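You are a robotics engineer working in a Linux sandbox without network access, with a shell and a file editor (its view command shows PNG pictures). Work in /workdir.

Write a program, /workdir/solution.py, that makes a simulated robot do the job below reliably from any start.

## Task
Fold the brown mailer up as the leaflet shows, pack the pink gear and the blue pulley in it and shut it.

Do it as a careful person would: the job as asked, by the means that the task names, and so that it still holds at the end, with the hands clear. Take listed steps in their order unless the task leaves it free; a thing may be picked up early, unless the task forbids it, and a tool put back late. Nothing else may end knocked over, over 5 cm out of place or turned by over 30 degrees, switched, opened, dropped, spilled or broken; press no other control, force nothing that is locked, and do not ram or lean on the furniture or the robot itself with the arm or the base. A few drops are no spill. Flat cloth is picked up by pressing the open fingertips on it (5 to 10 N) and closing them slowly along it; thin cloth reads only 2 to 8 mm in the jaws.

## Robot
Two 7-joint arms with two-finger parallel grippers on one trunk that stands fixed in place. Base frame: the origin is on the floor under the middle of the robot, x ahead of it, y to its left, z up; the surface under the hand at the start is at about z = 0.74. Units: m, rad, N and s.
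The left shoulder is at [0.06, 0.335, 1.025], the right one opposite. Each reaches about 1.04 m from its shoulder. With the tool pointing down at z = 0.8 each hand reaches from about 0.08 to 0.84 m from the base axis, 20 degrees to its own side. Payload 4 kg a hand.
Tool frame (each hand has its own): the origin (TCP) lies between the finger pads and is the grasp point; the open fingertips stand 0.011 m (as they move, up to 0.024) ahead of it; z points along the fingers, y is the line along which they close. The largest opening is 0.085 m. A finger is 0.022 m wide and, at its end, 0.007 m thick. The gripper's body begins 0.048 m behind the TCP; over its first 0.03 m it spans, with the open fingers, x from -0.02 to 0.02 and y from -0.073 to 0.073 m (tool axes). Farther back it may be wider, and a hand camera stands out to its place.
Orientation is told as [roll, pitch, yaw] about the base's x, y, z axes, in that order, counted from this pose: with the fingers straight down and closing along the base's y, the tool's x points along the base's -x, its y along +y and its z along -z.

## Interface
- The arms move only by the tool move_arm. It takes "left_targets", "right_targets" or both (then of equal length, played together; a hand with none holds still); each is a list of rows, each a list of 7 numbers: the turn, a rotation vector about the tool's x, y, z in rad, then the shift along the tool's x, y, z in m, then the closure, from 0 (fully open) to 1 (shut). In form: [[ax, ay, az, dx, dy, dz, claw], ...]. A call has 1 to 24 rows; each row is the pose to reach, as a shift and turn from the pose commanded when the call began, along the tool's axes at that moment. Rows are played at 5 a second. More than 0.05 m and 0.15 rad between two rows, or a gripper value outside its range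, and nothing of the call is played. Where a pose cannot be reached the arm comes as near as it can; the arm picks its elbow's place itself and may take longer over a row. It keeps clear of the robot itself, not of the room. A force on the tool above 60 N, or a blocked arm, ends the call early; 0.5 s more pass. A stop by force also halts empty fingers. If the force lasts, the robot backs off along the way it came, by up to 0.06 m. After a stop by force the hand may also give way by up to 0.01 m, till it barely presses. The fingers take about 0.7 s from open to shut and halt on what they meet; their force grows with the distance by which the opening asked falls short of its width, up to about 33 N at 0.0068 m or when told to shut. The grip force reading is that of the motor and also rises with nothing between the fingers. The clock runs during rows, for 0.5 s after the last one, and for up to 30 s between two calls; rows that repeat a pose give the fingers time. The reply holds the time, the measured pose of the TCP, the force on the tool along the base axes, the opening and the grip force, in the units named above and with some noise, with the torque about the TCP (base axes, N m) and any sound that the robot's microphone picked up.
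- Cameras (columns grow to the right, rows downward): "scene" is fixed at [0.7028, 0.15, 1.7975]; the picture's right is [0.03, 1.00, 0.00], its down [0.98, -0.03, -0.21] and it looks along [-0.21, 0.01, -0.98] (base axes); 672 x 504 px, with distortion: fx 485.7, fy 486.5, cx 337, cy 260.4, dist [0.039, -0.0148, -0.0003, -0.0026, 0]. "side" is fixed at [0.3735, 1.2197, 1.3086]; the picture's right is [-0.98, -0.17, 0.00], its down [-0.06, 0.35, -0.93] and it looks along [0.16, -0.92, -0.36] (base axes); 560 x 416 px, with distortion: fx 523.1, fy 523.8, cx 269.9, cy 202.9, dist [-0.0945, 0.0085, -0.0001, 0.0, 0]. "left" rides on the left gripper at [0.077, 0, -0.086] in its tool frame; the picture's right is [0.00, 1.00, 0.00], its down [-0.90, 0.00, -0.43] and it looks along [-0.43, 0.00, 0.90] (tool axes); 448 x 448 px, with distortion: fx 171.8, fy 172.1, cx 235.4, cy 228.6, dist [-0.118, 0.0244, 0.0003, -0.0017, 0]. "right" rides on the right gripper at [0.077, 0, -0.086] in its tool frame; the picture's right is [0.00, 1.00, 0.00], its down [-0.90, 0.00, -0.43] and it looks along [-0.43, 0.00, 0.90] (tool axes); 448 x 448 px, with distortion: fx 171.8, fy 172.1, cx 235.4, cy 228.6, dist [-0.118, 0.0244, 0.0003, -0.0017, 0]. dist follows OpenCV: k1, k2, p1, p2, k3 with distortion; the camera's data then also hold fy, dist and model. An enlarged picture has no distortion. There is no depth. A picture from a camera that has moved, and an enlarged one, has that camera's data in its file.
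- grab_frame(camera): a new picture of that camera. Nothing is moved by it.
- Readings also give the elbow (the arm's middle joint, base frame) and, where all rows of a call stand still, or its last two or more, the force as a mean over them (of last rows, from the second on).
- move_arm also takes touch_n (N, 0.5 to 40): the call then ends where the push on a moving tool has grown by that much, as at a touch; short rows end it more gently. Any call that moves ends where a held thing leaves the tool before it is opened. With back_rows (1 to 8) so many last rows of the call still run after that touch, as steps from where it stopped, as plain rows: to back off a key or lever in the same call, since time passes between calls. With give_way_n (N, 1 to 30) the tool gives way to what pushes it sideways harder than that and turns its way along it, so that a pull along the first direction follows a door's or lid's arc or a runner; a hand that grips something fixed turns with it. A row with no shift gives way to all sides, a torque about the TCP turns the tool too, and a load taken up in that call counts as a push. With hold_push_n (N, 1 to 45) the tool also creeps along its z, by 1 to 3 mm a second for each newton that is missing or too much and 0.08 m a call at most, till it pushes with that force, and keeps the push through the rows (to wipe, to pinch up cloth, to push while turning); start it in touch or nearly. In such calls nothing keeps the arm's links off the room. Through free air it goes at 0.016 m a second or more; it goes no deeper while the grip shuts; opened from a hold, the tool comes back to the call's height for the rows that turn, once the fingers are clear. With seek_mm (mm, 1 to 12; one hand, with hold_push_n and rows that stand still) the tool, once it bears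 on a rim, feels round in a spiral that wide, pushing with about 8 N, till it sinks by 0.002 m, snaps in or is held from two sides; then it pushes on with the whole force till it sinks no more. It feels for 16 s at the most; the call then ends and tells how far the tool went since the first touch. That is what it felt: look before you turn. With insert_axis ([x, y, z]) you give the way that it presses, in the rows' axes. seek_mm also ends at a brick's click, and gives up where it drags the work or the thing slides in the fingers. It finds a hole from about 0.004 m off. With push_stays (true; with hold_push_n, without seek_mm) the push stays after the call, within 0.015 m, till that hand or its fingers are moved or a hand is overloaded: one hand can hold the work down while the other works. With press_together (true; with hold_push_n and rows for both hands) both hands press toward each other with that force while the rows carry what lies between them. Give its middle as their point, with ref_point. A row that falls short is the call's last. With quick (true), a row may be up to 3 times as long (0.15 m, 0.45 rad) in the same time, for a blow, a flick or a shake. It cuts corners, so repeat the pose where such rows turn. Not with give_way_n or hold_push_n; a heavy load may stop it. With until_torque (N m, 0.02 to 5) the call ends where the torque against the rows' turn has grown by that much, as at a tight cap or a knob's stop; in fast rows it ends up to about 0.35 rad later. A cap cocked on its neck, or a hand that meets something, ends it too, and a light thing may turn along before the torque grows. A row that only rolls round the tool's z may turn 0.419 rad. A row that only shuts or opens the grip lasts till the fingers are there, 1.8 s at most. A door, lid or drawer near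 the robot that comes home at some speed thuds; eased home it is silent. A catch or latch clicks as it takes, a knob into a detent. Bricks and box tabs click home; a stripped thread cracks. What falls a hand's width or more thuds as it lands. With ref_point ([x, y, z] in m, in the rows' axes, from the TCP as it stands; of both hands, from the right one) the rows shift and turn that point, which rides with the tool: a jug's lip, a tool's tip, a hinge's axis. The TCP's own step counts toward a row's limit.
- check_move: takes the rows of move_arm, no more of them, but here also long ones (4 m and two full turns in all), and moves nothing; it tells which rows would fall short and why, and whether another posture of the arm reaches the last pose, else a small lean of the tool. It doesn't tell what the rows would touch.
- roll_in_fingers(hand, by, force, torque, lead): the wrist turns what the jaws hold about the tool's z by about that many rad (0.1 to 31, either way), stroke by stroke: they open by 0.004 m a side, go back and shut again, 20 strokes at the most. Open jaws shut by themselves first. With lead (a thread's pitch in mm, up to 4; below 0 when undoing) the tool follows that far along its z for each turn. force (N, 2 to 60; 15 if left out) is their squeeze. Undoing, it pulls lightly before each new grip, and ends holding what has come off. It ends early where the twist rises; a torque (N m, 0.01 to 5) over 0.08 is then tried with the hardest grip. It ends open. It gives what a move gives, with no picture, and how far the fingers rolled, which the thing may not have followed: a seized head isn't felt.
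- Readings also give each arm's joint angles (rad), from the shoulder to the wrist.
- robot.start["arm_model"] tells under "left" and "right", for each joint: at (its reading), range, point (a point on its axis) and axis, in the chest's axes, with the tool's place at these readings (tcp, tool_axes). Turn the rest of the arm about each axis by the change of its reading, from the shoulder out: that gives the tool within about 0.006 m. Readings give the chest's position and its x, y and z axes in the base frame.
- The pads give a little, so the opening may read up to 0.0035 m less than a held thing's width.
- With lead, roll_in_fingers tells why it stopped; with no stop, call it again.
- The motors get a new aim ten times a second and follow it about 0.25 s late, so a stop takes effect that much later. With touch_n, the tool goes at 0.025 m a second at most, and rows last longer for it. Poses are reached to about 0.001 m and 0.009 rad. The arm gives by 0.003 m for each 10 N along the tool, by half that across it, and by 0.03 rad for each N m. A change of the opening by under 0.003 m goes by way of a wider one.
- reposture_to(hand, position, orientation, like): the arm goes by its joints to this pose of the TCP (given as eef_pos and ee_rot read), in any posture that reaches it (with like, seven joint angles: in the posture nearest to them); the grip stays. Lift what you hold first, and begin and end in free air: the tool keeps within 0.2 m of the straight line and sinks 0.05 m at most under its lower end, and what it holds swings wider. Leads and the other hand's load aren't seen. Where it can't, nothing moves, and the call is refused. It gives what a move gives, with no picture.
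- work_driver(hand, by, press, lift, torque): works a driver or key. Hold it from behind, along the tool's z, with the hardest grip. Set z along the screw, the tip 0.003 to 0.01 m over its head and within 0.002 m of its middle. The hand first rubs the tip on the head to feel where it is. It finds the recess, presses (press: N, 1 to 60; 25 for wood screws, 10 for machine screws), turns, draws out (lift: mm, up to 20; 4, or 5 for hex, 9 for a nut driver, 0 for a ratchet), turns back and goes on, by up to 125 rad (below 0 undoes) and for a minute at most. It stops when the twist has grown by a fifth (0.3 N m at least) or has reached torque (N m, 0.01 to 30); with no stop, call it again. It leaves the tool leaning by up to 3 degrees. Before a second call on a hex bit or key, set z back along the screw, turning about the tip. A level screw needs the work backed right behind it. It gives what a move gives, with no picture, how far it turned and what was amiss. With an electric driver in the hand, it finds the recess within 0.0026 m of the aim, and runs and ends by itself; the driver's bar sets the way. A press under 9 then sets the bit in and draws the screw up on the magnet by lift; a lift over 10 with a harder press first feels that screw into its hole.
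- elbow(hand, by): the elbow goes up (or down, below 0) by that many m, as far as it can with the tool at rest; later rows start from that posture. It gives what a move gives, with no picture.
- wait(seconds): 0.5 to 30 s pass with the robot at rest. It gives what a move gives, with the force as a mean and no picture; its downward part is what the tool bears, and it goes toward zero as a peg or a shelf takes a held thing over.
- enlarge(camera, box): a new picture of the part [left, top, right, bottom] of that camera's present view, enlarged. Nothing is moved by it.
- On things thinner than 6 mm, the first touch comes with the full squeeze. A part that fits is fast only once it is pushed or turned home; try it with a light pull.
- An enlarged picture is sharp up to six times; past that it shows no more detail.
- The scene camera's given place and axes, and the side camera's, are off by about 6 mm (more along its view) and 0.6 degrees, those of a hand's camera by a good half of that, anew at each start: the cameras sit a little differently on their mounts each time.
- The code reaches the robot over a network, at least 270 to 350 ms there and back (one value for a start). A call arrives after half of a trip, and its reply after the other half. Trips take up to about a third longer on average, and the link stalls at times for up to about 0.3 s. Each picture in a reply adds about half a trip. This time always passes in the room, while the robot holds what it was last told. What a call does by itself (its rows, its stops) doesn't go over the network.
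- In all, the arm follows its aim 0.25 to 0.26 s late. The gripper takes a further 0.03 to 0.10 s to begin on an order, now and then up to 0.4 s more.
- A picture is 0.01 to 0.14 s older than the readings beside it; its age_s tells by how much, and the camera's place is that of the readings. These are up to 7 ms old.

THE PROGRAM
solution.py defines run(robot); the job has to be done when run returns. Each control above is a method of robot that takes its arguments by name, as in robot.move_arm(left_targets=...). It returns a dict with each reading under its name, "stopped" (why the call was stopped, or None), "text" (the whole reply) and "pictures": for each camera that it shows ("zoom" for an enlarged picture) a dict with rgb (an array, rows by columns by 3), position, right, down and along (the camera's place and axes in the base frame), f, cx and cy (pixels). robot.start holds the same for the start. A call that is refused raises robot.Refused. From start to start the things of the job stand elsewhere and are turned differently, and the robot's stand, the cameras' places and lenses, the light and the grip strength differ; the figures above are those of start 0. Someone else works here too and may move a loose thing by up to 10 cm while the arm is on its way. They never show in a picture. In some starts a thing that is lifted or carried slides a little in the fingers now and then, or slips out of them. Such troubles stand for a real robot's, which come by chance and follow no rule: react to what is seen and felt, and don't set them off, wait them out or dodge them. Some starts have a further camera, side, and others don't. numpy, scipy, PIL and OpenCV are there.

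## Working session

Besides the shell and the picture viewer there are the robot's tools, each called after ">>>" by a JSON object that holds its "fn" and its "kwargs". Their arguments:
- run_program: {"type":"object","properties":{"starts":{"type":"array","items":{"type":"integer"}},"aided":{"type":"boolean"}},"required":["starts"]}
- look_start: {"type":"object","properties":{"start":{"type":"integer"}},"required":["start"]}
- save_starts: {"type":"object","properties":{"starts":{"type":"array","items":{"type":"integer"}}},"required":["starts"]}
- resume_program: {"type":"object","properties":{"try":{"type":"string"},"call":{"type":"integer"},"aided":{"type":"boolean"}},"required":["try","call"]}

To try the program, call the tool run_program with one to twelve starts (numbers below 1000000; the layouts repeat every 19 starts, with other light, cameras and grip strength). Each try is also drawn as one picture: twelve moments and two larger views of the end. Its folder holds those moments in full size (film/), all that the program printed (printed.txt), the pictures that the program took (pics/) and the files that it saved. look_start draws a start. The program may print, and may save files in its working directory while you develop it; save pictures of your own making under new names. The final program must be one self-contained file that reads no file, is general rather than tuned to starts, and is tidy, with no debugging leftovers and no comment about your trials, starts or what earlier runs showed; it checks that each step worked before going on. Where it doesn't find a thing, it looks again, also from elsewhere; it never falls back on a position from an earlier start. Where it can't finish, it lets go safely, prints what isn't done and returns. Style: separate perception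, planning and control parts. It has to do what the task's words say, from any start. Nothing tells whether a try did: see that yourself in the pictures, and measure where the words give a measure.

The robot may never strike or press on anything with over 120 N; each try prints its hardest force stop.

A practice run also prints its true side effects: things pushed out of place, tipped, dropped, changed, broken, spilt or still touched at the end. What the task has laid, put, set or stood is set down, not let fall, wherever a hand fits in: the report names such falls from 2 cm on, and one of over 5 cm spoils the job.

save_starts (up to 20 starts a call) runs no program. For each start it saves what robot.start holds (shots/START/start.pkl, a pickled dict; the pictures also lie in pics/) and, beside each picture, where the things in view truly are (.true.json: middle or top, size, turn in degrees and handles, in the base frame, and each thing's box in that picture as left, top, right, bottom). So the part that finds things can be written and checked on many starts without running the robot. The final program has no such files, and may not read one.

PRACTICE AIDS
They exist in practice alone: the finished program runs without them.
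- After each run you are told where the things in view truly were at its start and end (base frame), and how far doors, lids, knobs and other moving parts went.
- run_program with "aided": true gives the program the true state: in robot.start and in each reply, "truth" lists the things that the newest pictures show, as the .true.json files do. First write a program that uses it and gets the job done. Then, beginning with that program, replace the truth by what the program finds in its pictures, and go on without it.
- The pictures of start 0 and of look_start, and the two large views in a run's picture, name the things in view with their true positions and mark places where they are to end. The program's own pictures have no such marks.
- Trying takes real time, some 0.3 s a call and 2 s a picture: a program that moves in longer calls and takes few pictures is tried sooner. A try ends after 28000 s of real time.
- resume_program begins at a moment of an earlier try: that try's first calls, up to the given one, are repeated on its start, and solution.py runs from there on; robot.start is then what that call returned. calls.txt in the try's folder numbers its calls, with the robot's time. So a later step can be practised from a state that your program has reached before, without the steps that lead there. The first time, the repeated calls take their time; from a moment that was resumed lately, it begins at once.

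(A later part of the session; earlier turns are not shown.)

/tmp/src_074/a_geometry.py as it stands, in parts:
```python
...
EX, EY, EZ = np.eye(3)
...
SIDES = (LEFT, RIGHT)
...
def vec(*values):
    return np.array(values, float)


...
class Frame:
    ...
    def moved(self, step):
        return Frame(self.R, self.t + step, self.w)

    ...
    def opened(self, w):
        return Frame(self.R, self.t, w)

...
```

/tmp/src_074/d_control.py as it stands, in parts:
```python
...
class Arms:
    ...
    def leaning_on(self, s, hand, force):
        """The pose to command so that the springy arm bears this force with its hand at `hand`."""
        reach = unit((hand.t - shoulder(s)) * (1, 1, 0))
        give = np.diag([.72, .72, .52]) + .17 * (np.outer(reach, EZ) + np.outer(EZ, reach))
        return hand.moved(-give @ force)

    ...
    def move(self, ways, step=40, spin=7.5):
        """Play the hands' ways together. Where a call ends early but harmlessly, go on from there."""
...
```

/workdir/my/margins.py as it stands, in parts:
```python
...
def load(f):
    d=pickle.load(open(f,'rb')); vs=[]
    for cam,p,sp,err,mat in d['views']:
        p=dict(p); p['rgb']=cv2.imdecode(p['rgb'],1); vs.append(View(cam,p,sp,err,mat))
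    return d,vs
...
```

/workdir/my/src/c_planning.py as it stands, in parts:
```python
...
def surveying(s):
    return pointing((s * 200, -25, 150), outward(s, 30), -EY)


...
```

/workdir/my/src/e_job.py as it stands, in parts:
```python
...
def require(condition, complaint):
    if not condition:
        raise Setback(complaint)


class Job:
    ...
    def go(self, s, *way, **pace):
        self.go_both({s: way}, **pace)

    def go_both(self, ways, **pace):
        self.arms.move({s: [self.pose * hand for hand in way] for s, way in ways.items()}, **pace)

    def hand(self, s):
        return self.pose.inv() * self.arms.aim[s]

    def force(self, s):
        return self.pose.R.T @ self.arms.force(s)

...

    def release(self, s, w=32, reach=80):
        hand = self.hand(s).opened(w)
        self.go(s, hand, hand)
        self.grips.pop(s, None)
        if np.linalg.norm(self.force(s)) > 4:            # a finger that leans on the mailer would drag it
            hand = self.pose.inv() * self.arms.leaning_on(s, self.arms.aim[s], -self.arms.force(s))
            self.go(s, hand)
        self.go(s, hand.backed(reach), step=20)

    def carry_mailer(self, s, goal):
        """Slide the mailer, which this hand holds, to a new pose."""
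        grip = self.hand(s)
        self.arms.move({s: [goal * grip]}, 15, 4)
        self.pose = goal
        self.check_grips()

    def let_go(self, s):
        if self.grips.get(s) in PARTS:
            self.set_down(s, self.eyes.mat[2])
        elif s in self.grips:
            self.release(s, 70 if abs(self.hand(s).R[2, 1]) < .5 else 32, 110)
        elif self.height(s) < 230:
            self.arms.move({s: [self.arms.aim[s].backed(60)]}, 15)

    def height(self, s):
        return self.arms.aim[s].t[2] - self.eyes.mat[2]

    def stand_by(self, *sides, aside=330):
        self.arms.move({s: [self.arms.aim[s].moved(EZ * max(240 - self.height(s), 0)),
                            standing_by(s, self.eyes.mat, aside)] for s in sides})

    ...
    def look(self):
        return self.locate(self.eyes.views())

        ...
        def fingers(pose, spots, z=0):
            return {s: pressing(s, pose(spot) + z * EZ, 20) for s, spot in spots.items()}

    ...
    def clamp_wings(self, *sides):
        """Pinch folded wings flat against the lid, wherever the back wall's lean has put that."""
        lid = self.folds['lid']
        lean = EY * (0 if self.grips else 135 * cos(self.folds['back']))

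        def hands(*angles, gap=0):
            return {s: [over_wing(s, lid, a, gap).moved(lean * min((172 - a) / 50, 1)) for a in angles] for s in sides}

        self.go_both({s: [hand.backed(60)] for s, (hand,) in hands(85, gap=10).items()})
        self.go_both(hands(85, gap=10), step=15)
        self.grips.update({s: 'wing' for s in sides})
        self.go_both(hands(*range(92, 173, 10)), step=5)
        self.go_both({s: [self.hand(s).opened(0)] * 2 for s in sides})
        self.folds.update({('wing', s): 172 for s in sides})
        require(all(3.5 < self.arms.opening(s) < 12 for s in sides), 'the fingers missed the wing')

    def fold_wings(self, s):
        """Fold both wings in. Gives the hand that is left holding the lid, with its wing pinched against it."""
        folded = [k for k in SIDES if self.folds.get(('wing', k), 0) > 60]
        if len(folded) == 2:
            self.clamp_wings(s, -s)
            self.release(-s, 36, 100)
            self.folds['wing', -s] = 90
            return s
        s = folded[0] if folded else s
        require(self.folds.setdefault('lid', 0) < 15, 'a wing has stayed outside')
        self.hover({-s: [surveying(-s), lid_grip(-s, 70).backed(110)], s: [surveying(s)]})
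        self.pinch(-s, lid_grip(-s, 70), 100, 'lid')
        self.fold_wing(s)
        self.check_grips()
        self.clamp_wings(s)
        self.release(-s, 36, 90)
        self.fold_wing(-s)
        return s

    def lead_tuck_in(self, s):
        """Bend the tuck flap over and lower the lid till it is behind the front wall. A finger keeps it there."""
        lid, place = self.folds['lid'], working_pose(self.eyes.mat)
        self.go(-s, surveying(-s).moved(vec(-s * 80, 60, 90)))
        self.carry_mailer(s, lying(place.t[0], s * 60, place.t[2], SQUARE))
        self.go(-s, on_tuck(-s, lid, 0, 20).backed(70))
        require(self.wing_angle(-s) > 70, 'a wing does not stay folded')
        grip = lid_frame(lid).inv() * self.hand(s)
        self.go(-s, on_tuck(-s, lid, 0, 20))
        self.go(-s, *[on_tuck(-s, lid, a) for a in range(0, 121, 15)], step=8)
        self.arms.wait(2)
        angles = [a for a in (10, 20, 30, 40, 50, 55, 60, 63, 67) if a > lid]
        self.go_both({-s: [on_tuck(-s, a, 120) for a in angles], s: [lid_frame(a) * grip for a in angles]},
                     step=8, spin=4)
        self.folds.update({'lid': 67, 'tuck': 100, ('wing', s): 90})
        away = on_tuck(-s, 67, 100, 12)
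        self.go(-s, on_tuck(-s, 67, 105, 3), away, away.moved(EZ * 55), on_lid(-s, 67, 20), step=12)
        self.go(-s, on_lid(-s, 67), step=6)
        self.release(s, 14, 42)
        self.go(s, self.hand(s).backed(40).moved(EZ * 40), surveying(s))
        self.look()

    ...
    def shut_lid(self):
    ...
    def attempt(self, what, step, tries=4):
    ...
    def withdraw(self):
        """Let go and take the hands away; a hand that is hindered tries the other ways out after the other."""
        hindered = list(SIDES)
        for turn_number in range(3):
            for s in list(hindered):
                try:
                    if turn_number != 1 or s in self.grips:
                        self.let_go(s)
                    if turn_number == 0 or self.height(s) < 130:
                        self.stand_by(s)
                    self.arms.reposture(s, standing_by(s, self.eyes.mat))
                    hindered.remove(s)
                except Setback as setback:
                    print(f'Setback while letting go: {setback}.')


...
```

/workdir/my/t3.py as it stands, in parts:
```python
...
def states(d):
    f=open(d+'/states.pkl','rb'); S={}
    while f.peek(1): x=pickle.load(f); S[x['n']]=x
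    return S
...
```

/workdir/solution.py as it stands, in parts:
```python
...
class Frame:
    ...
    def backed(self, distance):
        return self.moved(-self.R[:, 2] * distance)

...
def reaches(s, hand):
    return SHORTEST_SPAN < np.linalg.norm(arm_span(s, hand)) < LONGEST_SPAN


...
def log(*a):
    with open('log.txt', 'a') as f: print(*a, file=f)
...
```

```bash
cd /workdir/my; python3 - <<'E'
def sub(path, old, new, n=1):
    t=open(path).read(); assert t.count(old)==n, (t.count(old), old); open(path,'w').write(t.replace(old,new))
J='src/e_job.py'
sub(J,'''            self.clamp_wings(s, -s)
            self.release(-s, 36, 100)
            self.folds['wing', -s] = 90
            return s
''','''            self.clamp_wings(s, -s)
            self.release_wing(s)                         # the free mailer has shifted; take it anew while it is held
            self.look()
            self.clamp_wings(s)
            self.release_wing(-s)
            return s
''')
sub(J,'''    def fold_wings(self, s):
''','''    def release_wing(self, s):
        self.release(s, 50, 100)
        self.folds['wing', s] = 90

    def fold_wings(self, s):
''')
sub(J,'''        self.go_both({s: [hand.backed(60)] for s, (hand,) in hands(85, gap=10).items()})
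        self.go_both(hands(85, gap=10), step=15)
''','''        near = hands(85, gap=10)
        require(all(reaches(s, self.pose * hand) for s, (hand,) in near.items()), 'the lid is out of reach')
        self.go_both({s: [hand.backed(60)] for s, (hand,) in near.items()})
        self.go_both(near, step=15)
''')
E
cat > c4.py <<'E'
job.withdraw()
def logged():
    try: job.shut_lid()
    except Setback as e: log('!! SETBACK', e); raise
print(job.attempt('lid', logged, 3))
E
grep -B1 INJECT /workdir/runs/076_start13/log.txt /workdir/runs/076_start4/log.txt | cut -c1-120; python3 build.py run=076_start13 call=307 code=c4.py save=0; cd /workdir; python3 - <<'E'
ns={}; exec(open('solution.py').read(),ns); g=ns
import numpy as np
for mx in (448,500,613,748):
  for my in (-88,0,64):
    P=g['working_pose'](np.array([mx,my,740.]))
    print(mx,my,[round(np.linalg.norm(g['arm_span'](s,P*g['over_wing'](s,l,85,10)))) for l in (0,40) for s in (-1,1)])
E
```

```text
/workdir/runs/076_start13/log.txt-307 fold_wing:579>fold_wing:541 r[58 21 115] m[1 -3 0] rlw=131
/workdir/runs/076_start13/log.txt:!! INJECT self.go(s, *[on_wing(s, a) for a in range(0, 136 setback
/workdir/runs/076_start13/log.txt:!! SETBACK INJECTED
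--
/workdir/runs/076_start4/log.txt-329 shut_lid:625>lead_tuck:594 l[12 -51 71]F[2 -4 2] r[49 -12 92]F[-1 4 0]w6.6j56=0.9,-
/workdir/runs/076_start4/log.txt:!! INJECT self.go_both({-s: [on_tuck(-s, a, 120) setback
/workdir/runs/076_start4/log.txt:!! SETBACK INJECTED
resume 076_start13 call 307
448 -88 [469, 499, 390, 425]
448 0 [476, 476, 398, 398]
448 64 [491, 470, 416, 390]
500 -88 [469, 499, 390, 425]
500 0 [476, 476, 398, 398]
500 64 [491, 470, 416, 390]
613 -88 [469, 499, 390, 425]
613 0 [476, 476, 398, 398]
613 64 [491, 470, 416, 390]
748 -88 [603, 626, 520, 547]
748 0 [608, 608, 526, 526]
748 64 [620, 603, 540, 520]
```

```bash
cd /workdir/my; sed -n '/^373 FIT/,/^379/p' /workdir/runs/076_start13/log.txt | cut -c1-220; grep -n "^37[3-8]" /workdir/runs/076_start13/calls.txt | cut -c1-200; python3 - <<'E'
import pickle
f=open('/workdir/runs/076_start13/states.pkl','rb')
while f.peek(1):
    x=pickle.load(f)
    if x['n'] in (373,376): print(x['n'],x['pose'],x['aim'][1][1],x['mat'])
E
```

```text
373 FIT wing_angl:612>gauge:133 ag0.99 err[0.8 -0.9 0.1] lwing=81 |
  note: right hand out of reach, approached as far as the arm can: row 2 (row 2: joint 4 at its end (1 is at the shoulder); short by 0.007 m and 0.105 rad)
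375 fold_wing:567>clamp_win:555 l[-150 -19 115]w43.0 r[172 77 112]w43.0j56=0.5,-0.10
376 fold_wing:567>clamp_win:556 l[-92 -10 105]w43.0 r[69 70 106]w43.0j56=0.4,-0.55
377 fold_wing:567>clamp_win:558 l[-50 -2 111]F[-3 -1 -1]w9.1 r[18 52 109]F[4 1 0]w8.5j56=0.4,-0.79 m[-18 2 0] llw=172 l=44 gear[-53 25 13] pull[27 24 13]
378 fold_wing:567>clamp_win:559 l[-48 -2 111]w9.1 r[17 51 109]j56=0.4,-0.80 m[-16 2 0]
!! SETBACK the fingers missed the wing
379 let_go:94>release:76 l[-48 -2 111]w32.4 m[-16 1 -1] llw=157 pull[26 24 11]
373:373 675.0 s grab_frame
374:374 677.4 s move_arm
375:375 680.1 s move_arm
376:376 682.3 s move_arm
377:377 686.6 s move_arm
378:378 692.6 s move_arm
373 ([[-0.34307496236174034, 0.9393080273267607, 0.0], [-0.9393080273267607, -0.34307496236174034, 0.0], [0.0, 0.0, 1.0]], [390.1011220228462, 23.469415640127792, 739.9999974261457], None) [312.53098665936824, -154.0482432747365, 889.999999056532] [500.0, -40.0, 740.0]
376 ([[-0.34307496236174034, 0.9393080273267607, 0.0], [-0.9393080273267607, -0.34307496236174034, 0.0], [0.0, 0.0, 1.0]], [390.1011220228462, 23.469415640127792, 739.9999974261457], None) [431.16406593600306, -66.2966824625698, 846.2800376437257] [500.0, -40.0, 740.0]
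```

>>> {"fn": "resume_program", "kwargs": {"try": "076_start13", "call": 307, "aided": true}}

```text
start 13: the program ran to its end; ended at 666 s after 57 calls; force stops 0; side effects: none; picture: runs/077_start13/film.png
truly, at the start (base frame, m): brown mailer middle [0.437, -0.031, 0.741], turned -76.0 degrees; pink gear middle [0.351, 0.246, 0.748], turned 98.0 degrees; brown mailer inside top [0.441, -0.03, 0.743], turned -76.0 degrees; blue pulley middle [0.681, -0.244, 0.748], turned -113.0 degrees; brown mailer right inner wall middle [0.482, -0.212, 0.741], turned to -0.0 degrees (shut 90.0, open 0.0); brown mailer right wall top middle [0.474, -0.18, 0.741], turned to -0.0 degrees (shut 90.0, open 0.0); brown mailer right outer wall middle [0.466, -0.147, 0.741], turned to -0.0 degrees (shut 90.0, open 0.0); brown mailer left back ear middle [0.489, 0.092, 0.741], turned to 0.0 degrees (shut 90.0, open 0.0); brown mailer left lid wing middle [0.57, 0.104, 0.741], turned to 0.0 degrees (shut 90.0, open 0.0); brown mailer right front ear middle [0.385, -0.155, 0.741], turned to -0.0 degrees (shut 90.0, open 0.0); brown mailer left inner wall middle [0.392, 0.149, 0.741], turned to -0.0 degrees (shut 90.0, open 0.0); brown mailer left wall top middle [0.4, 0.117, 0.741], turned to -0.0 degrees (shut 90.0, open 0.0); brown mailer left outer wall middle [0.408, 0.084, 0.741], turned to -0.0 degrees (shut 90.0, open 0.0); brown mailer right back ear middle [0.541, -0.116, 0.741], turned to 0.0 degrees (shut 90.0, open 0.0); refill coil middle [0.53, -0.455, 0.761], turned -90.0 degrees; humidity meter middle [0.38, -0.44, 0.748], turned -90.0 degrees
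truly, at the end (base frame, m): brown mailer middle [0.465, -0.06, 0.741], turned -89.0 degrees; pink gear middle [0.481, -0.015, 0.751], turned 110.0 degrees; brown mailer inside top [0.469, -0.06, 0.743], turned -89.0 degrees; blue pulley middle [0.478, -0.089, 0.751], turned -113.0 degrees; brown mailer right wall top middle [0.467, -0.145, 0.803], turned to 85.9 degrees (shut 90.0, open 0.0); brown mailer left wall top middle [0.464, 0.026, 0.803], turned to 84.0 degrees (shut 90.0, open 0.0); brown mailer right outer wall middle [0.467, -0.148, 0.772], turned to 89.5 degrees (shut 90.0, open 0.0); brown mailer right front ear middle [0.435, -0.145, 0.773], turned to 89.4 degrees (shut 90.0, open 0.0); brown mailer left outer wall middle [0.464, 0.029, 0.772], turned to 89.6 degrees (shut 90.0, open 0.0); brown mailer left front ear middle [0.431, 0.025, 0.773], turned to 89.4 degrees (shut 90.0, open 0.0); brown mailer right inner wall middle [0.467, -0.141, 0.773], turned to 93.4 degrees (shut 90.0, open 0.0); brown mailer left inner wall middle [0.464, 0.022, 0.774], turned to 95.3 degrees (shut 90.0, open 0.0); brown mailer right lid wing middle [0.468, -0.132, 0.778], turned to 103.0 degrees (shut 90.0, open 0.0); brown mailer left lid wing middle [0.465, 0.014, 0.778], turned to 99.3 degrees (shut 90.0, open 0.0); brown mailer right back ear middle [0.495, -0.144, 0.77], turned to 89.5 degrees (shut 90.0, open 0.0); brown mailer left back ear middle [0.492, 0.026, 0.77], turned to 89.5 degrees (shut 90.0, open 0.0)
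truly, parts that move: brown mailer right inner wall turns from 90 (shut) to 0 (open) degrees: -0 at the start, -0 to 99.7 on the way, 93.4 at the end; brown mailer right wall top turns from 90 (shut) to 0 (open) degrees: -0 at the start, -0 to 97.1 on the way, 85.9 at the end; brown mailer right outer wall turns from 90 (shut) to 0 (open) degrees: -0 at the start, -2.8 to 90.3 on the way, 89.5 at the end; brown mailer left back ear turns from 90 (shut) to 0 (open) degrees: 0 at the start, 0 to 149.9 on the way, 89.5 at the end; brown mailer left lid wing turns from 90 (shut) to 0 (open) degrees: 0 at the start, 0 to 172 on the way, 99.3 at the end; brown mailer right front ear turns from 90 (shut) to 0 (open) degrees: -0 at the start, -33 to 145 on the way, 89.4 at the end; brown mailer left inner wall turns from 90 (shut) to 0 (open) degrees: -0 at the start, -1.1 to 108.7 on the way, 95.3 at the end; brown mailer left wall top turns from 90 (shut) to 0 (open) degrees: -0 at the start, -0.5 to 97.9 on the way, 84 at the end
True
```

```bash
cd /workdir/my; python3 build.py run=076_start4 call=329 code=c4.py save=0
```

```text
resume 076_start4 call 329
```

>>> {"fn": "resume_program", "kwargs": {"try": "076_start4", "call": 329, "aided": true}}

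```text
start 4: the program ran to its end; ended at 835 s after 113 calls; force stops 0; side effects: none; picture: runs/078_start4/film.png
truly, at the start (base frame, m): brown mailer middle [0.432, 0.0, 0.741], turned -79.0 degrees; pink gear middle [0.36, 0.316, 0.748], turned 160.0 degrees; brown mailer inside top [0.436, 0.001, 0.743], turned -79.0 degrees; blue pulley middle [0.333, -0.246, 0.748], turned 138.0 degrees; brown mailer right wall top middle [0.461, -0.15, 0.741], turned to -0.0 degrees (shut 90.0, open 0.0); brown mailer right outer wall middle [0.454, -0.117, 0.741], turned to -0.0 degrees (shut 90.0, open 0.0); brown mailer right inner wall middle [0.467, -0.182, 0.741], turned to -0.0 degrees (shut 90.0, open 0.0); brown mailer right front ear middle [0.373, -0.121, 0.741], turned to -0.0 degrees (shut 90.0, open 0.0); brown mailer right back ear middle [0.531, -0.09, 0.741], turned to 0.0 degrees (shut 90.0, open 0.0); brown mailer left inner wall middle [0.396, 0.183, 0.741], turned to -0.0 degrees (shut 90.0, open 0.0); brown mailer left wall top middle [0.403, 0.15, 0.741], turned to -0.0 degrees (shut 90.0, open 0.0); brown mailer left back ear middle [0.49, 0.121, 0.741], turned to 0.0 degrees (shut 90.0, open 0.0); brown mailer front wall middle [0.351, -0.015, 0.741], turned to 0.0 degrees (shut 90.0, open 0.0); brown mailer left outer wall middle [0.409, 0.117, 0.741], turned to -0.0 degrees (shut 90.0, open 0.0); brown mailer left lid wing middle [0.572, 0.128, 0.741], turned to 0.0 degrees (shut 90.0, open 0.0); heat sink middle [0.48, 0.435, 0.746], turned -93.0 degrees
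truly, at the end (base frame, m): brown mailer middle [0.47, 0.062, 0.741], turned -91.0 degrees; pink gear middle [0.496, 0.107, 0.751], turned 129.0 degrees; brown mailer inside top [0.474, 0.061, 0.743], turned -91.0 degrees; blue pulley middle [0.496, 0.017, 0.751], turned -127.0 degrees; brown mailer right wall top middle [0.469, -0.024, 0.803], turned to 85.5 degrees (shut 90.0, open 0.0); brown mailer left wall top middle [0.471, 0.147, 0.803], turned to 85.7 degrees (shut 90.0, open 0.0); brown mailer right outer wall middle [0.469, -0.027, 0.772], turned to 89.6 degrees (shut 90.0, open 0.0); brown mailer left outer wall middle [0.471, 0.15, 0.772], turned to 89.6 degrees (shut 90.0, open 0.0); brown mailer right front ear middle [0.437, -0.023, 0.773], turned to 89.4 degrees (shut 90.0, open 0.0); brown mailer left front ear middle [0.438, 0.147, 0.773], turned to 89.4 degrees (shut 90.0, open 0.0); brown mailer right inner wall middle [0.469, -0.02, 0.773], turned to 93.8 degrees (shut 90.0, open 0.0); brown mailer left inner wall middle [0.471, 0.143, 0.773], turned to 93.6 degrees (shut 90.0, open 0.0); brown mailer right lid wing middle [0.471, -0.011, 0.778], turned to 101.9 degrees (shut 90.0, open 0.0); brown mailer left lid wing middle [0.472, 0.136, 0.778], turned to 97.8 degrees (shut 90.0, open 0.0); brown mailer right back ear middle [0.498, -0.024, 0.77], turned to 89.5 degrees (shut 90.0, open 0.0); brown mailer left back ear middle [0.499, 0.146, 0.77], turned to 89.5 degrees (shut 90.0, open 0.0)
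truly, parts that move: brown mailer right wall top turns from 90 (shut) to 0 (open) degrees: -0 at the start, -0.2 to 97.1 on the way, 85.5 at the end; brown mailer right outer wall turns from 90 (shut) to 0 (open) degrees: -0 at the start, -3.3 to 90.3 on the way, 89.6 at the end; brown mailer right inner wall turns from 90 (shut) to 0 (open) degrees: -0 at the start, -0.4 to 107.3 on the way, 93.8 at the end; brown mailer right front ear turns from 90 (shut) to 0 (open) degrees: -0 at the start, -32.5 to 145.3 on the way, 89.4 at the end; brown mailer right back ear turns from 90 (shut) to 0 (open) degrees: 0 at the start, -0.9 to 152.5 on the way, 89.5 at the end; brown mailer left inner wall turns from 90 (shut) to 0 (open) degrees: -0 at the start, -0 to 109 on the way, 93.6 at the end; brown mailer left wall top turns from 90 (shut) to 0 (open) degrees: -0 at the start, -0.1 to 97.6 on the way, 85.7 at the end; brown mailer left back ear turns from 90 (shut) to 0 (open) degrees: 0 at the start, 0 to 151.3 on the way, 89.5 at the end
Setback while trying to lid: the lid does not stay shut.
True
```

```bash
cd /workdir/my; grep -v -E 'reposture|stand_by' /workdir/runs/078_start4/log.txt | cut -c1-170 | head -50
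```

```text
330 withdraw:670>let_go:96 l[-33 -48 111] m[1 5 -2] fw=84 tf=101 gear[-40 14 13] pull[29 15 13]
333 let_go:94>release:76 r[50 -14 93]w32.6j56=0.9,-0.05 m[0 3 -2] l=54 rlw=134 tf=64 pull[30 15 11]
334 let_go:94>release:81 r[157 -35 105]w31.9 m[88 -24 -6] l=43 rlw=107 gear[-44 15 11] pull[30 15 11]
337 shut_lid:627>lid_angle:614 l[-200 -26 149] r[200 -26 150] m[82 -28 -9] l=31
340 FIT shut_lid:627>lid_angle:615 ag0.36 err[70.0 -0.3 -0.9] front=80 back=90 lid=69 tuck=85 |
340 FIT shut_lid:627>lid_angle:615 ag0.84 err[1.2 -1.4 -0.3] front=83 back=92 lid=74 tuck=90 |
340 FIT shut_lid:627>lid_angle:615 ag0.89 err[1.1 -1.5 -0.1] lid=36 lwing=85 |
343 FIT wing_angl:620>gauge:133 ag0.93 err[1.0 -1.3 -0.4] lid=29 |
346 FIT wing_angl:620>gauge:133 ag0.93 err[1.0 -1.3 -0.4]  |
347 fold_wing:573>clamp_win:557 l[-150 -1 134]w42.5 r[149 -1 135]w41.9
348 fold_wing:573>clamp_win:558 l[-92 4 124]w42.5 r[91 5 124]w41.9j56=-0.1,0.10
349 fold_wing:573>clamp_win:560 l[-48 17 127]F[-2 0 1]w8.8 r[49 17 126]w9.3j56=-0.1,0.01 m[8 13 1] llw=169 l=33 rlw=172 gear[-44 17 12] pull[31 17 12]
350 fold_wing:573>clamp_win:561 l[-49 18 129]F[-2 1 4]w6.6 r[48 17 128]F[1 1 3]w8.4j56=-0.1,0.01 m[7 11 1] llw=172 l=31
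351 release_w:566>release:76 lF[-2 2 6] r[48 16 126]w50.2j56=-0.1,-0.01 m[7 10 1] rlw=141 gear[-44 17 11] pull[31 17 11]
352 release_w:566>release:81 lF[-1 2 6] r[145 7 145]w50.2 m[7 10 1] rlw=103
355 FIT shut_lid:632>fold_wing:575 ag0.88 err[1.1 -1.6 0.1] lid=28 rwing=89 |
356 fold_wing:576>clamp_win:557 lF[0 2 6] r[150 8 136]w43.0 m[1 -3 0]
357 fold_wing:576>clamp_win:558 lF[-1 1 7] r[92 13 124]w43.0 m[1 -3 0]
358 fold_wing:576>clamp_win:560 lF[-4 2 8] r[49 19 128]F[3 -2 0]w9.8j56=-0.1,0.09 m[4 3 4] tilt2 rlw=172 gear[-45 18 13] pull[31 18 15]
359 fold_wing:576>clamp_win:561 lF[-3 4 10] r[49 17 128]F[5 -3 1]w8.6j56=-0.0,0.10 m[3 2 3] l=28 pull[31 16 14]
360 release_w:566>release:76 l[-54 6 127]w50.8 tilt2 llw=122 gear[-43 18 13] pull[32 17 13]
361 release_w:566>release:81 l[-152 -2 145]w50.8 tilt2 llw=103
362 shut_lid:633>lead_tuck:593 l[-280 35 241] tilt2
363 lead_tuck:594>carry_mai:86 r[-45 31 128]w6.7 m[-90 5 9] tilt2 gear[-44 18 14] pull[31 17 14]
364 shut_lid:633>lead_tuck:595 l[-32 25 241] tilt2
367 FIT wing_angl:620>gauge:133 ag0.89 err[-0.1 -2.8 0.1] lid=23 rwing=173 lwing=88 |
368 shut_lid:633>lead_tuck:598 l[20 24 193] m[1 -3 0] tilt2
369 shut_lid:633>lead_tuck:599 l[19 -22 134]F[1 -2 4] m[0 -3 0] tilt3 tf=115
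371 shut_lid:633>lead_tuck:602 l[12 -51 70]F[1 -4 2] r[49 -16 90]F[-1 4 0]w6.7j56=0.4,0.01 m[2 4 -4] l=65 tf=111 gear[-44 17 11] pull[31 16 11]
372 shut_lid:633>lead_tuck:606 l[6 0 118] m[2 1 -4] tf=100 gear[-44 16 11] pull[31 16 11]
373 shut_lid:633>lead_tuck:607 l[6 -9 100] m[2 1 -4]
374 lead_tuck:608>release:76 r[50 -18 89]w13.9j56=0.4,0.02 m[1 2 -3] rlw=158
375 lead_tuck:608>release:81 r[90 -25 93]w14.2 m[37 -10 -1] l=60 rlw=155 gear[-46 17 11] pull[31 17 11]
376 shut_lid:633>lead_tuck:609 r[199 -24 150]F[-2 0 -1] m[41 -16 3] l=55 rlw=103 tf=68 gear[-45 19 11] pull[38 22 11]
379 FIT shut_lid:633>lead_tuck:610 ag0.83 err[1.1 -1.5 -0.7] front=72 lid=55 rwing=89 lwing=87 tuck=98 |
380 shut_lid:636 l[7 -27 68]F[-1 4 15] m[15 -28 1] l=85 tf=29 gear[-45 24 11] pull[43 25 11]
382 shut_lid:639 l[6 -25 129] m[15 -34 1] l=51 tf=46 gear[-46 24 11] pull[42 26 11]
383 shut_lid:641>lid_angle:614 l[-200 -26 150] r[200 -25 150] m[15 -34 1]
386 FIT shut_lid:641>lid_angle:615 ag0.92 err[0.3 -0.9 -0.3] front=85 lid=54 lwing=86 |
386 FIT shut_lid:641>lid_angle:615 ag0.98 err[0.3 -0.7 -0.4] lid=50 tuck=53 |
!! SETBACK the lid does not stay shut
387 withdraw:670>let_go:96 l[-244 16 203]
390 withdraw:670>let_go:96 r[216 3 203]
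393 shut_lid:627>lid_angle:614 l[-200 -25 150] r[198 -25 150]
396 FIT shut_lid:627>lid_angle:615 ag0.98 err[0.3 -1.6 -0.5] front=86 back=93 lid=50 lwing=83 tuck=62 |
399 FIT wing_angl:620>gauge:133 ag0.99 err[0.3 -1.6 -0.5] front=85 lid=48 lwing=86 tuck=51 |
402 FIT wing_angl:620>gauge:133 ag0.99 err[0.4 -1.6 -0.5] lwing=79 tuck=49 |
403 fold_wing:573>clamp_win:557 l[-150 -23 115]w43.0 r[150 -22 115]w42.1
404 fold_wing:573>clamp_win:558 l[-91 -14 106]w43.0j56=0.2,0.08 r[90 -14 106]w42.1
405 fold_wing:573>clamp_win:560 l[-49 -2 111]F[-2 0 1]w9.5j56=0.2,-0.04 r[48 -2 111]w9.7 m[1 10 -1] llw=168 l=49 rlw=168 gear[-46 25 11] pull[43 25 11]
```

```bash
cd /workdir/my; python3 - <<'E'
def sub(path, old, new, n=1):
    t=open(path).read(); assert t.count(old)==n, (t.count(old), old); open(path,'w').write(t.replace(old,new))
J='src/e_job.py'
sub(J,'''        self.release(s, 14, 42)
        self.go(s, self.hand(s).backed(40).moved(EZ * 40), surveying(s))
''','''        self.release(s, 14, 0)
        hand = self.hand(s)
        self.go(s, hand.moved(vec(s * 42, 4, 3)), step=20)
        self.go(s, hand.moved(vec(s * 82, 4, 45)), surveying(s))
''')
E
python3 build.py run=076_start4 call=329 code=c4.py save=0
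```

```text
resume 076_start4 call 329
```

>>> {"fn": "resume_program", "kwargs": {"try": "076_start4", "call": 329, "aided": true}}

```text
start 4: the program ran to its end; ended at 741 s after 58 calls; force stops 0; side effects: none; picture: runs/079_start4/film.png
truly, at the start (base frame, m): brown mailer middle [0.432, 0.0, 0.741], turned -79.0 degrees; pink gear middle [0.36, 0.316, 0.748], turned 160.0 degrees; brown mailer inside top [0.436, 0.001, 0.743], turned -79.0 degrees; blue pulley middle [0.333, -0.246, 0.748], turned 138.0 degrees; brown mailer right wall top middle [0.461, -0.15, 0.741], turned to -0.0 degrees (shut 90.0, open 0.0); brown mailer right outer wall middle [0.454, -0.117, 0.741], turned to -0.0 degrees (shut 90.0, open 0.0); brown mailer right inner wall middle [0.467, -0.182, 0.741], turned to -0.0 degrees (shut 90.0, open 0.0); brown mailer right front ear middle [0.373, -0.121, 0.741], turned to -0.0 degrees (shut 90.0, open 0.0); brown mailer right back ear middle [0.531, -0.09, 0.741], turned to 0.0 degrees (shut 90.0, open 0.0); brown mailer left inner wall middle [0.396, 0.183, 0.741], turned to -0.0 degrees (shut 90.0, open 0.0); brown mailer left wall top middle [0.403, 0.15, 0.741], turned to -0.0 degrees (shut 90.0, open 0.0); brown mailer left back ear middle [0.49, 0.121, 0.741], turned to 0.0 degrees (shut 90.0, open 0.0); brown mailer front wall middle [0.351, -0.015, 0.741], turned to 0.0 degrees (shut 90.0, open 0.0); brown mailer left outer wall middle [0.409, 0.117, 0.741], turned to -0.0 degrees (shut 90.0, open 0.0); brown mailer left lid wing middle [0.572, 0.128, 0.741], turned to 0.0 degrees (shut 90.0, open 0.0); heat sink middle [0.48, 0.435, 0.746], turned -93.0 degrees
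truly, at the end (base frame, m): brown mailer middle [0.46, 0.004, 0.741], turned -81.0 degrees; brown mailer inside top [0.464, 0.005, 0.743], turned -81.0 degrees; blue pulley middle [0.49, -0.033, 0.751], turned -117.0 degrees; brown mailer right wall top middle [0.474, -0.08, 0.803], turned to 85.5 degrees (shut 90.0, open 0.0); brown mailer right outer wall middle [0.474, -0.084, 0.772], turned to 89.6 degrees (shut 90.0, open 0.0); brown mailer right front ear middle [0.441, -0.085, 0.773], turned to 89.4 degrees (shut 90.0, open 0.0); brown mailer right inner wall middle [0.473, -0.076, 0.773], turned to 93.8 degrees (shut 90.0, open 0.0); brown mailer right lid wing middle [0.473, -0.067, 0.778], turned to 103.2 degrees (shut 90.0, open 0.0); brown mailer left wall top middle [0.447, 0.088, 0.803], turned to 85.7 degrees (shut 90.0, open 0.0); brown mailer left outer wall middle [0.447, 0.091, 0.772], turned to 89.5 degrees (shut 90.0, open 0.0); brown mailer left inner wall middle [0.448, 0.084, 0.773], turned to 93.6 degrees (shut 90.0, open 0.0); brown mailer left front ear middle [0.415, 0.083, 0.773], turned to 89.4 degrees (shut 90.0, open 0.0); brown mailer left lid wing middle [0.45, 0.076, 0.778], turned to 101.0 degrees (shut 90.0, open 0.0); brown mailer lid middle [0.461, 0.004, 0.8], turned to 91.4 degrees (shut 90.0, open 0.0); refill coil middle [0.53, -0.355, 0.761], turned -90.0 degrees; brown mailer tuck flap middle [0.412, -0.004, 0.771], turned to 88.0 degrees (shut 90.0, open 0.0)
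truly, parts that move: brown mailer right wall top turns from 90 (shut) to 0 (open) degrees: -0 at the start, -0 to 85.5 on the way, 85.5 at the end; brown mailer right outer wall turns from 90 (shut) to 0 (open) degrees: -0 at the start, -0 to 89.6 on the way, 89.6 at the end; brown mailer right inner wall turns from 90 (shut) to 0 (open) degrees: -0 at the start, -0 to 93.8 on the way, 93.8 at the end; brown mailer right front ear turns from 90 (shut) to 0 (open) degrees: -0 at the start, -0 to 89.4 on the way, 89.4 at the end; brown mailer right back ear turns from 90 (shut) to 0 (open) degrees: 0 at the start, 0 to 89.5 on the way, 89.5 at the end; brown mailer left inner wall turns from 90 (shut) to 0 (open) degrees: -0 at the start, -0 to 93.6 on the way, 93.6 at the end; brown mailer left wall top turns from 90 (shut) to 0 (open) degrees: -0 at the start, -0 to 85.7 on the way, 85.7 at the end; brown mailer left back ear turns from 90 (shut) to 0 (open) degrees: 0 at the start, 0 to 0 on the way, 0 at the end
True
```

```bash
cd /workdir/my; grep -E 'lead_tuck|SETB|shut_lid:6[0-9]+ ' /workdir/runs/079_start4/log.txt | cut -c1-170 | head -30
```

```text
362 shut_lid:635>lead_tuck:593 l[-280 35 240] m[-2 2 0]
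363 lead_tuck:594>carry_mai:86 r[-43 26 127]F[1 0 3]w6.9 m[-91 4 8] pull[31 19 12]
364 shut_lid:635>lead_tuck:595 l[-33 23 240] m[-3 3 0]
368 shut_lid:635>lead_tuck:598 l[20 22 193]
369 shut_lid:635>lead_tuck:599 l[19 -24 133]F[1 -2 3] tf=115
371 shut_lid:635>lead_tuck:602 l[13 -53 71]F[2 -7 4] r[51 -16 89]F[-3 5 3]w6.9j56=0.4,0.01 m[1 5 -3] l=66 tf=108 gear[-44 17 11] pull[31 18 11]
372 shut_lid:635>lead_tuck:606 l[6 0 119] rF[-1 2 4] m[1 2 -2] tf=100 gear[-44 16 11] pull[31 17 11]
373 shut_lid:635>lead_tuck:607 l[6 -8 100] rF[0 1 6] m[1 1 -2]
374 lead_tuck:608>release:76 r[51 -19 89]w14.8j56=0.4,0.02 m[1 1 -2] l=64 rlw=156
375 lead_tuck:608>release:81 r[51 -19 89]w14.8j56=0.4,0.02 m[1 2 -2]
376 shut_lid:635>lead_tuck:610 r[93 -15 91]F[-1 -1 1]w14.8 m[35 -1 3] l=61 rlw=152 gear[-46 17 11] pull[31 17 11]
377 shut_lid:635>lead_tuck:611 r[201 -24 150] m[38 -2 7] rlw=103 gear[-43 19 11] pull[39 22 11]
380 FIT shut_lid:635>lead_tuck:612 ag0.98 err[-0.1 -0.6 0.4] front=84 back=91 lid=61 rwing=89 tuck=96 |
381 shut_lid:638 l[6 -30 63]F[-1 2 5] m[19 -20 2] llw=101 l=91 tf=88 gear[-43 21 11] pull[41 24 11]
383 shut_lid:641 l[6 -25 130] m[19 -21 2]
```

```bash
cd /workdir/my; python3 - <<'E'
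def sub(path, old, new, n=1):
    t=open(path).read(); assert t.count(old)==n, (t.count(old), old); open(path,'w').write(t.replace(old,new))
J='src/e_job.py'
t=open(J).read()
a=t.index('    def release(self, s, w=32, reach=80):'); b=t.index('    def carry_mailer(self, s, goal):')
t=t[:a]+'''    def unclasp(self, s, w):
        """Open the fingers. Where they then lean on the mailer, and so might drag it, they give way."""
        hand = self.hand(s).opened(w)
        self.go(s, hand, hand)
        self.grips.pop(s, None)
        if np.linalg.norm(self.force(s)) > 4:
            self.arms.move({s: [self.arms.leaning_on(s, self.arms.aim[s], -self.arms.force(s))]})

    def release(self, s, w=32, reach=80):
        self.unclasp(s, w)
        self.go(s, self.hand(s).backed(reach), step=20)

'''+t[b:]
open(J,'w').write(t)
sub(J,'self.release(s, 14, 0)','self.unclasp(s, 14)')
sub(J,'''        """Let go and take the hands away; a hand that is hindered tries the other ways out after the other."""
        hindered = list(SIDES)
        for turn_number in range(3):
            for s in list(hindered):
                try:
                    if turn_number != 1 or s in self.grips:
                        self.let_go(s)
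                    if turn_number == 0 or self.height(s) < 130:
                        self.stand_by(s)
''','''        """Let go and take the hands away. A hand that is hindered tries again once the other has left."""
        hindered = list(SIDES)
        for back_out, in_line in ((True, True), (False, False), (True, False)):
            for s in list(hindered):
                try:
                    if back_out or s in self.grips:
                        self.let_go(s)
                    if in_line or self.height(s) < 130:
                        self.stand_by(s)
''')
E
python3 build.py tries=4 save=0; python3 -c "
import random; random.seed(5)
for b in range(4): print([random.randrange(200,50000)*19+(b*12+i)%19 for i in range(12)])"
```

```text
[779418, 321861, 927449, 450227, 863535, 925096, 815695, 663791, 39908, 583594, 313909, 811900]
[68374, 199114, 144775, 466750, 587876, 310838, 477925, 680865, 130759, 718449, 314263, 20125]
[914247, 273663, 512019, 351812, 230517, 488728, 202532, 93378, 176599, 773238, 772650, 557704]
[161574, 168472, 6004, 10413, 264596, 272102, 210315, 211095, 364027, 394352, 251454, 675231]
```

>>> {"fn": "run_program", "kwargs": {"starts": [779418,321861,927449,450227,863535,925096,815695,663791,39908,583594,313909,811900]}}

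```text
start 779418: the program ran to its end; ended at 662 s after 352 calls; force stops 0; side effects: none; picture: runs/080_start779418/film.png
truly, at the start (base frame, m): brown mailer middle [0.48, -0.02, 0.741], turned -23.0 degrees; pink gear middle [0.491, 0.316, 0.748], turned -117.0 degrees; brown mailer inside top [0.482, -0.017, 0.743], turned -23.0 degrees; blue pulley middle [0.46, -0.273, 0.748], turned -47.0 degrees; brown mailer lid middle [0.543, 0.129, 0.741], turned to -0.0 degrees (shut 90.0, open 0.0); brown mailer left lid wing middle [0.452, 0.168, 0.741], turned to 0.0 degrees (shut 90.0, open 0.0); brown mailer tuck flap middle [0.573, 0.2, 0.741], turned to -0.0 degrees (shut 90.0, open 0.0); brown mailer back wall middle [0.512, 0.055, 0.741], turned to -0.0 degrees (shut 90.0, open 0.0); brown mailer left back ear middle [0.412, 0.096, 0.741], turned to 0.0 degrees (shut 90.0, open 0.0); brown mailer right lid wing middle [0.635, 0.091, 0.741], turned to 0.0 degrees (shut 90.0, open 0.0); brown mailer right back ear middle [0.61, 0.012, 0.741], turned to 0.0 degrees (shut 90.0, open 0.0); brown mailer left outer wall middle [0.37, 0.026, 0.741], turned to -0.0 degrees (shut 90.0, open 0.0); heat sink middle [0.53, 0.385, 0.746], turned -93.0 degrees; brown mailer front wall middle [0.448, -0.096, 0.741], turned to 0.0 degrees (shut 90.0, open 0.0); heat sink middle [0.47, 0.385, 0.746], turned -85.0 degrees; brown mailer left wall top middle [0.339, 0.039, 0.741], turned to -0.0 degrees (shut 90.0, open 0.0)
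truly, at the end (base frame, m): brown mailer middle [0.468, 0.057, 0.741], turned -90.0 degrees; pink gear middle [0.487, 0.098, 0.751], turned 161.0 degrees; brown mailer inside top [0.472, 0.057, 0.743], turned -90.0 degrees; blue pulley middle [0.48, 0.027, 0.751], turned -48.0 degrees; humidity meter middle [0.43, -0.39, 0.748], turned -90.0 degrees; cooling fan middle [0.395, 0.415, 0.75], turned -100.0 degrees; heat sink middle [0.47, 0.385, 0.746], turned -85.0 degrees; desiccant pod middle [0.42, -0.48, 0.768], turned -90.0 degrees; brown mailer left wall top middle [0.469, 0.142, 0.803], turned to 82.5 degrees (shut 90.0, open 0.0); heat sink middle [0.47, 0.445, 0.746], turned -98.0 degrees; heat sink middle [0.53, 0.385, 0.746], turned -93.0 degrees; brown mailer left front ear middle [0.436, 0.142, 0.773], turned to 89.4 degrees (shut 90.0, open 0.0); brown mailer left outer wall middle [0.469, 0.145, 0.772], turned to 89.6 degrees (shut 90.0, open 0.0); heat sink middle [0.53, 0.445, 0.746], turned -76.0 degrees; brown mailer left lid wing middle [0.47, 0.134, 0.778], turned to 89.0 degrees (shut 90.0, open 0.0); brown mailer left inner wall middle [0.469, 0.138, 0.774], turned to 96.8 degrees (shut 90.0, open 0.0)
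truly, parts that move: brown mailer lid turns from 90 (shut) to 0 (open) degrees: -0 at the start, -0 to 91.4 on the way, 91.4 at the end; brown mailer left lid wing turns from 90 (shut) to 0 (open) degrees: 0 at the start, -0.5 to 149.7 on the way, 89 at the end; brown mailer tuck flap turns from 90 (shut) to 0 (open) degrees: -0 at the start, -0 to 108.6 on the way, 88 at the end; brown mailer back wall turns from 90 (shut) to 0 (open) degrees: -0 at the start, -0.4 to 129.7 on the way, 91.3 at the end; brown mailer left back ear turns from 90 (shut) to 0 (open) degrees: 0 at the start, 0 to 150.8 on the way, 89.5 at the end; brown mailer right lid wing turns from 90 (shut) to 0 (open) degrees: 0 at the start, 0 to 172 on the way, 103.2 at the end; brown mailer right back ear turns from 90 (shut) to 0 (open) degrees: 0 at the start, -0.8 to 154.7 on the way, 89.5 at the end; brown mailer left outer wall turns from 90 (shut) to 0 (open) degrees: -0 at the start, -0.7 to 90.4 on the way, 89.6 at the end
finished

start 321861: the program ran to its end; ended at 662 s after 352 calls; force stops 0; side effects: none; picture: runs/080_start321861/film.png
truly, at the start (base frame, m): brown mailer middle [0.442, -0.028, 0.741], turned -79.0 degrees; pink gear middle [0.668, 0.164, 0.748], turned -8.0 degrees; brown mailer inside top [0.446, -0.027, 0.743], turned -79.0 degrees; blue pulley middle [0.696, -0.239, 0.748], turned 82.0 degrees; brown mailer right inner wall middle [0.479, -0.21, 0.741], turned to -0.0 degrees (shut 90.0, open 0.0); brown mailer right wall top middle [0.472, -0.177, 0.741], turned to -0.0 degrees (shut 90.0, open 0.0); brown mailer right outer wall middle [0.465, -0.144, 0.741], turned to -0.0 degrees (shut 90.0, open 0.0); brown mailer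 right back ear middle [0.542, -0.117, 0.741], turned to 0.0 degrees (shut 90.0, open 0.0); brown mailer right front ear middle [0.384, -0.149, 0.741], turned to -0.0 degrees (shut 90.0, open 0.0); brown mailer right lid wing middle [0.621, -0.093, 0.741], turned to 0.0 degrees (shut 90.0, open 0.0); brown mailer back wall middle [0.522, -0.011, 0.741], turned to -0.0 degrees (shut 90.0, open 0.0); brown mailer left wall top middle [0.412, 0.122, 0.741], turned to -0.0 degrees (shut 90.0, open 0.0); brown mailer left inner wall middle [0.405, 0.154, 0.741], turned to -0.0 degrees (shut 90.0, open 0.0); brown mailer left outer wall middle [0.418, 0.089, 0.741], turned to -0.0 degrees (shut 90.0, open 0.0); brown mailer front wall middle [0.362, -0.044, 0.741], turned to 0.0 degrees (shut 90.0, open 0.0); brown mailer left back ear middle [0.5, 0.094, 0.741], turned to 0.0 degrees (shut 90.0, open 0.0)
truly, at the end (base frame, m): brown mailer middle [0.466, -0.065, 0.741], turned -89.0 degrees; pink gear middle [0.486, -0.021, 0.751], turned -32.0 degrees; brown mailer inside top [0.47, -0.065, 0.743], turned -89.0 degrees; blue pulley middle [0.478, -0.092, 0.751], turned 84.0 degrees; heat sink middle [0.42, 0.335, 0.746], turned -85.0 degrees; cooling fan middle [0.345, 0.365, 0.75], turned -100.0 degrees; heat sink middle [0.48, 0.335, 0.746], turned -93.0 degrees; heat sink middle [0.42, 0.395, 0.746], turned -98.0 degrees; humidity meter middle [0.38, -0.44, 0.748], turned -90.0 degrees; heat sink middle [0.48, 0.395, 0.746], turned -76.0 degrees; brown mailer right wall top middle [0.468, -0.15, 0.803], turned to 83.8 degrees (shut 90.0, open 0.0); refill coil middle [0.53, -0.455, 0.761], turned -90.0 degrees; desiccant pod middle [0.37, -0.53, 0.768], turned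 -90.0 degrees; brown mailer right front ear middle [0.435, -0.151, 0.773], turned to 89.4 degrees (shut 90.0, open 0.0); wireless module middle [0.545, 0.395, 0.746], turned -83.0 degrees; brown mailer right outer wall middle [0.468, -0.154, 0.772], turned to 89.6 degrees (shut 90.0, open 0.0)
truly, parts that move: brown mailer right inner wall turns from 90 (shut) to 0 (open) degrees: -0 at the start, -0.9 to 110 on the way, 95.5 at the end; brown mailer right wall top turns from 90 (shut) to 0 (open) degrees: -0 at the start, -0.5 to 97.5 on the way, 83.8 at the end; brown mailer right outer wall turns from 90 (shut) to 0 (open) degrees: -0 at the start, -4.8 to 90.4 on the way, 89.6 at the end; brown mailer right back ear turns from 90 (shut) to 0 (open) degrees: 0 at the start, -0.8 to 154.2 on the way, 89.5 at the end; brown mailer right front ear turns from 90 (shut) to 0 (open) degrees: -0 at the start, -35.4 to 142 on the way, 89.4 at the end; brown mailer right lid wing turns from 90 (shut) to 0 (open) degrees: 0 at the start, -0.7 to 157.3 on the way, 90.4 at the end; brown mailer back wall turns from 90 (shut) to 0 (open) degrees: -0 at the start, -0.3 to 129.6 on the way, 91.3 at the end; brown mailer left wall top turns from 90 (shut) to 0 (open) degrees: -0 at the start, -0 to 97.7 on the way, 85.1 at the end
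finished

start 927449: the program ran to its end; ended at 630 s after 362 calls; force stops 0; side effects: none; picture: runs/080_start927449/film.png
truly, at the start (base frame, m): brown mailer middle [0.406, 0.007, 0.741], turned -94.0 degrees; pink gear middle [0.58, 0.185, 0.748], turned -122.0 degrees; brown mailer inside top [0.41, 0.007, 0.743], turned -94.0 degrees; blue pulley middle [0.69, -0.21, 0.748], turned 51.0 degrees; brown mailer right inner wall middle [0.393, -0.179, 0.741], turned to -0.0 degrees (shut 90.0, open 0.0); brown mailer right back ear middle [0.479, -0.106, 0.741], turned to 0.0 degrees (shut 90.0, open 0.0); brown mailer right wall top middle [0.395, -0.146, 0.741], turned to -0.0 degrees (shut 90.0, open 0.0); brown mailer right lid wing middle [0.561, -0.104, 0.741], turned to 0.0 degrees (shut 90.0, open 0.0); brown mailer right outer wall middle [0.398, -0.112, 0.741], turned to -0.0 degrees (shut 90.0, open 0.0); brown mailer left inner wall middle [0.419, 0.192, 0.741], turned to -0.0 degrees (shut 90.0, open 0.0); brown mailer left back ear middle [0.494, 0.108, 0.741], turned to 0.0 degrees (shut 90.0, open 0.0); brown mailer left wall top middle [0.417, 0.159, 0.741], turned to -0.0 degrees (shut 90.0, open 0.0); brown mailer left outer wall middle [0.414, 0.126, 0.741], turned to -0.0 degrees (shut 90.0, open 0.0); brown mailer left lid wing middle [0.575, 0.095, 0.741], turned to 0.0 degrees (shut 90.0, open 0.0); heat sink middle [0.48, 0.335, 0.746], turned -93.0 degrees; brown mailer right front ear middle [0.318, -0.095, 0.741], turned to -0.0 degrees (shut 90.0, open 0.0)
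truly, at the end (base frame, m): brown mailer middle [0.468, -0.061, 0.741], turned -88.0 degrees; pink gear middle [0.483, -0.018, 0.751], turned -151.0 degrees; brown mailer inside top [0.472, -0.06, 0.743], turned -88.0 degrees; blue pulley middle [0.482, -0.089, 0.751], turned 54.0 degrees; heat sink middle [0.42, 0.335, 0.746], turned -85.0 degrees; cooling fan middle [0.345, 0.365, 0.75], turned -100.0 degrees; heat sink middle [0.48, 0.335, 0.746], turned -93.0 degrees; heat sink middle [0.42, 0.395, 0.746], turned -98.0 degrees; humidity meter middle [0.38, -0.44, 0.748], turned -90.0 degrees; heat sink middle [0.48, 0.395, 0.746], turned -76.0 degrees; brown mailer right wall top middle [0.472, -0.146, 0.803], turned to 84.8 degrees (shut 90.0, open 0.0); refill coil middle [0.53, -0.455, 0.761], turned -90.0 degrees; desiccant pod middle [0.37, -0.53, 0.768], turned -90.0 degrees; wireless module middle [0.545, 0.395, 0.746], turned -83.0 degrees; brown mailer right front ear middle [0.439, -0.147, 0.773], turned to 89.4 degrees (shut 90.0, open 0.0); brown mailer right outer wall middle [0.472, -0.149, 0.772], turned to 89.6 degrees (shut 90.0, open 0.0)
truly, parts that move: brown mailer right inner wall turns from 90 (shut) to 0 (open) degrees: -0 at the start, -0.5 to 109.8 on the way, 94.5 at the end; brown mailer right back ear turns from 90 (shut) to 0 (open) degrees: 0 at the start, 0 to 152.3 on the way, 89.5 at the end; brown mailer right wall top turns from 90 (shut) to 0 (open) degrees: -0 at the start, -0.1 to 98.2 on the way, 84.8 at the end; brown mailer right lid wing turns from 90 (shut) to 0 (open) degrees: 0 at the start, -0.8 to 154.6 on the way, 89 at the end; brown mailer right outer wall turns from 90 (shut) to 0 (open) degrees: -0 at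 the start, -2.5 to 90.5 on the way, 89.6 at the end; brown mailer left inner wall turns from 90 (shut) to 0 (open) degrees: -0 at the start, -0 to 109.3 on the way, 92.6 at the end; brown mailer left back ear turns from 90 (shut) to 0 (open) degrees: 0 at the start, -0.7 to 148.7 on the way, 89.5 at the end; brown mailer left wall top turns from 90 (shut) to 0 (open) degrees: -0 at the start, -0.1 to 97.9 on the way, 86.7 at the end
finished

start 450227: the program ran to its end; ended at 614 s after 338 calls; force stops 0; side effects: none; picture: runs/080_start450227/film.png
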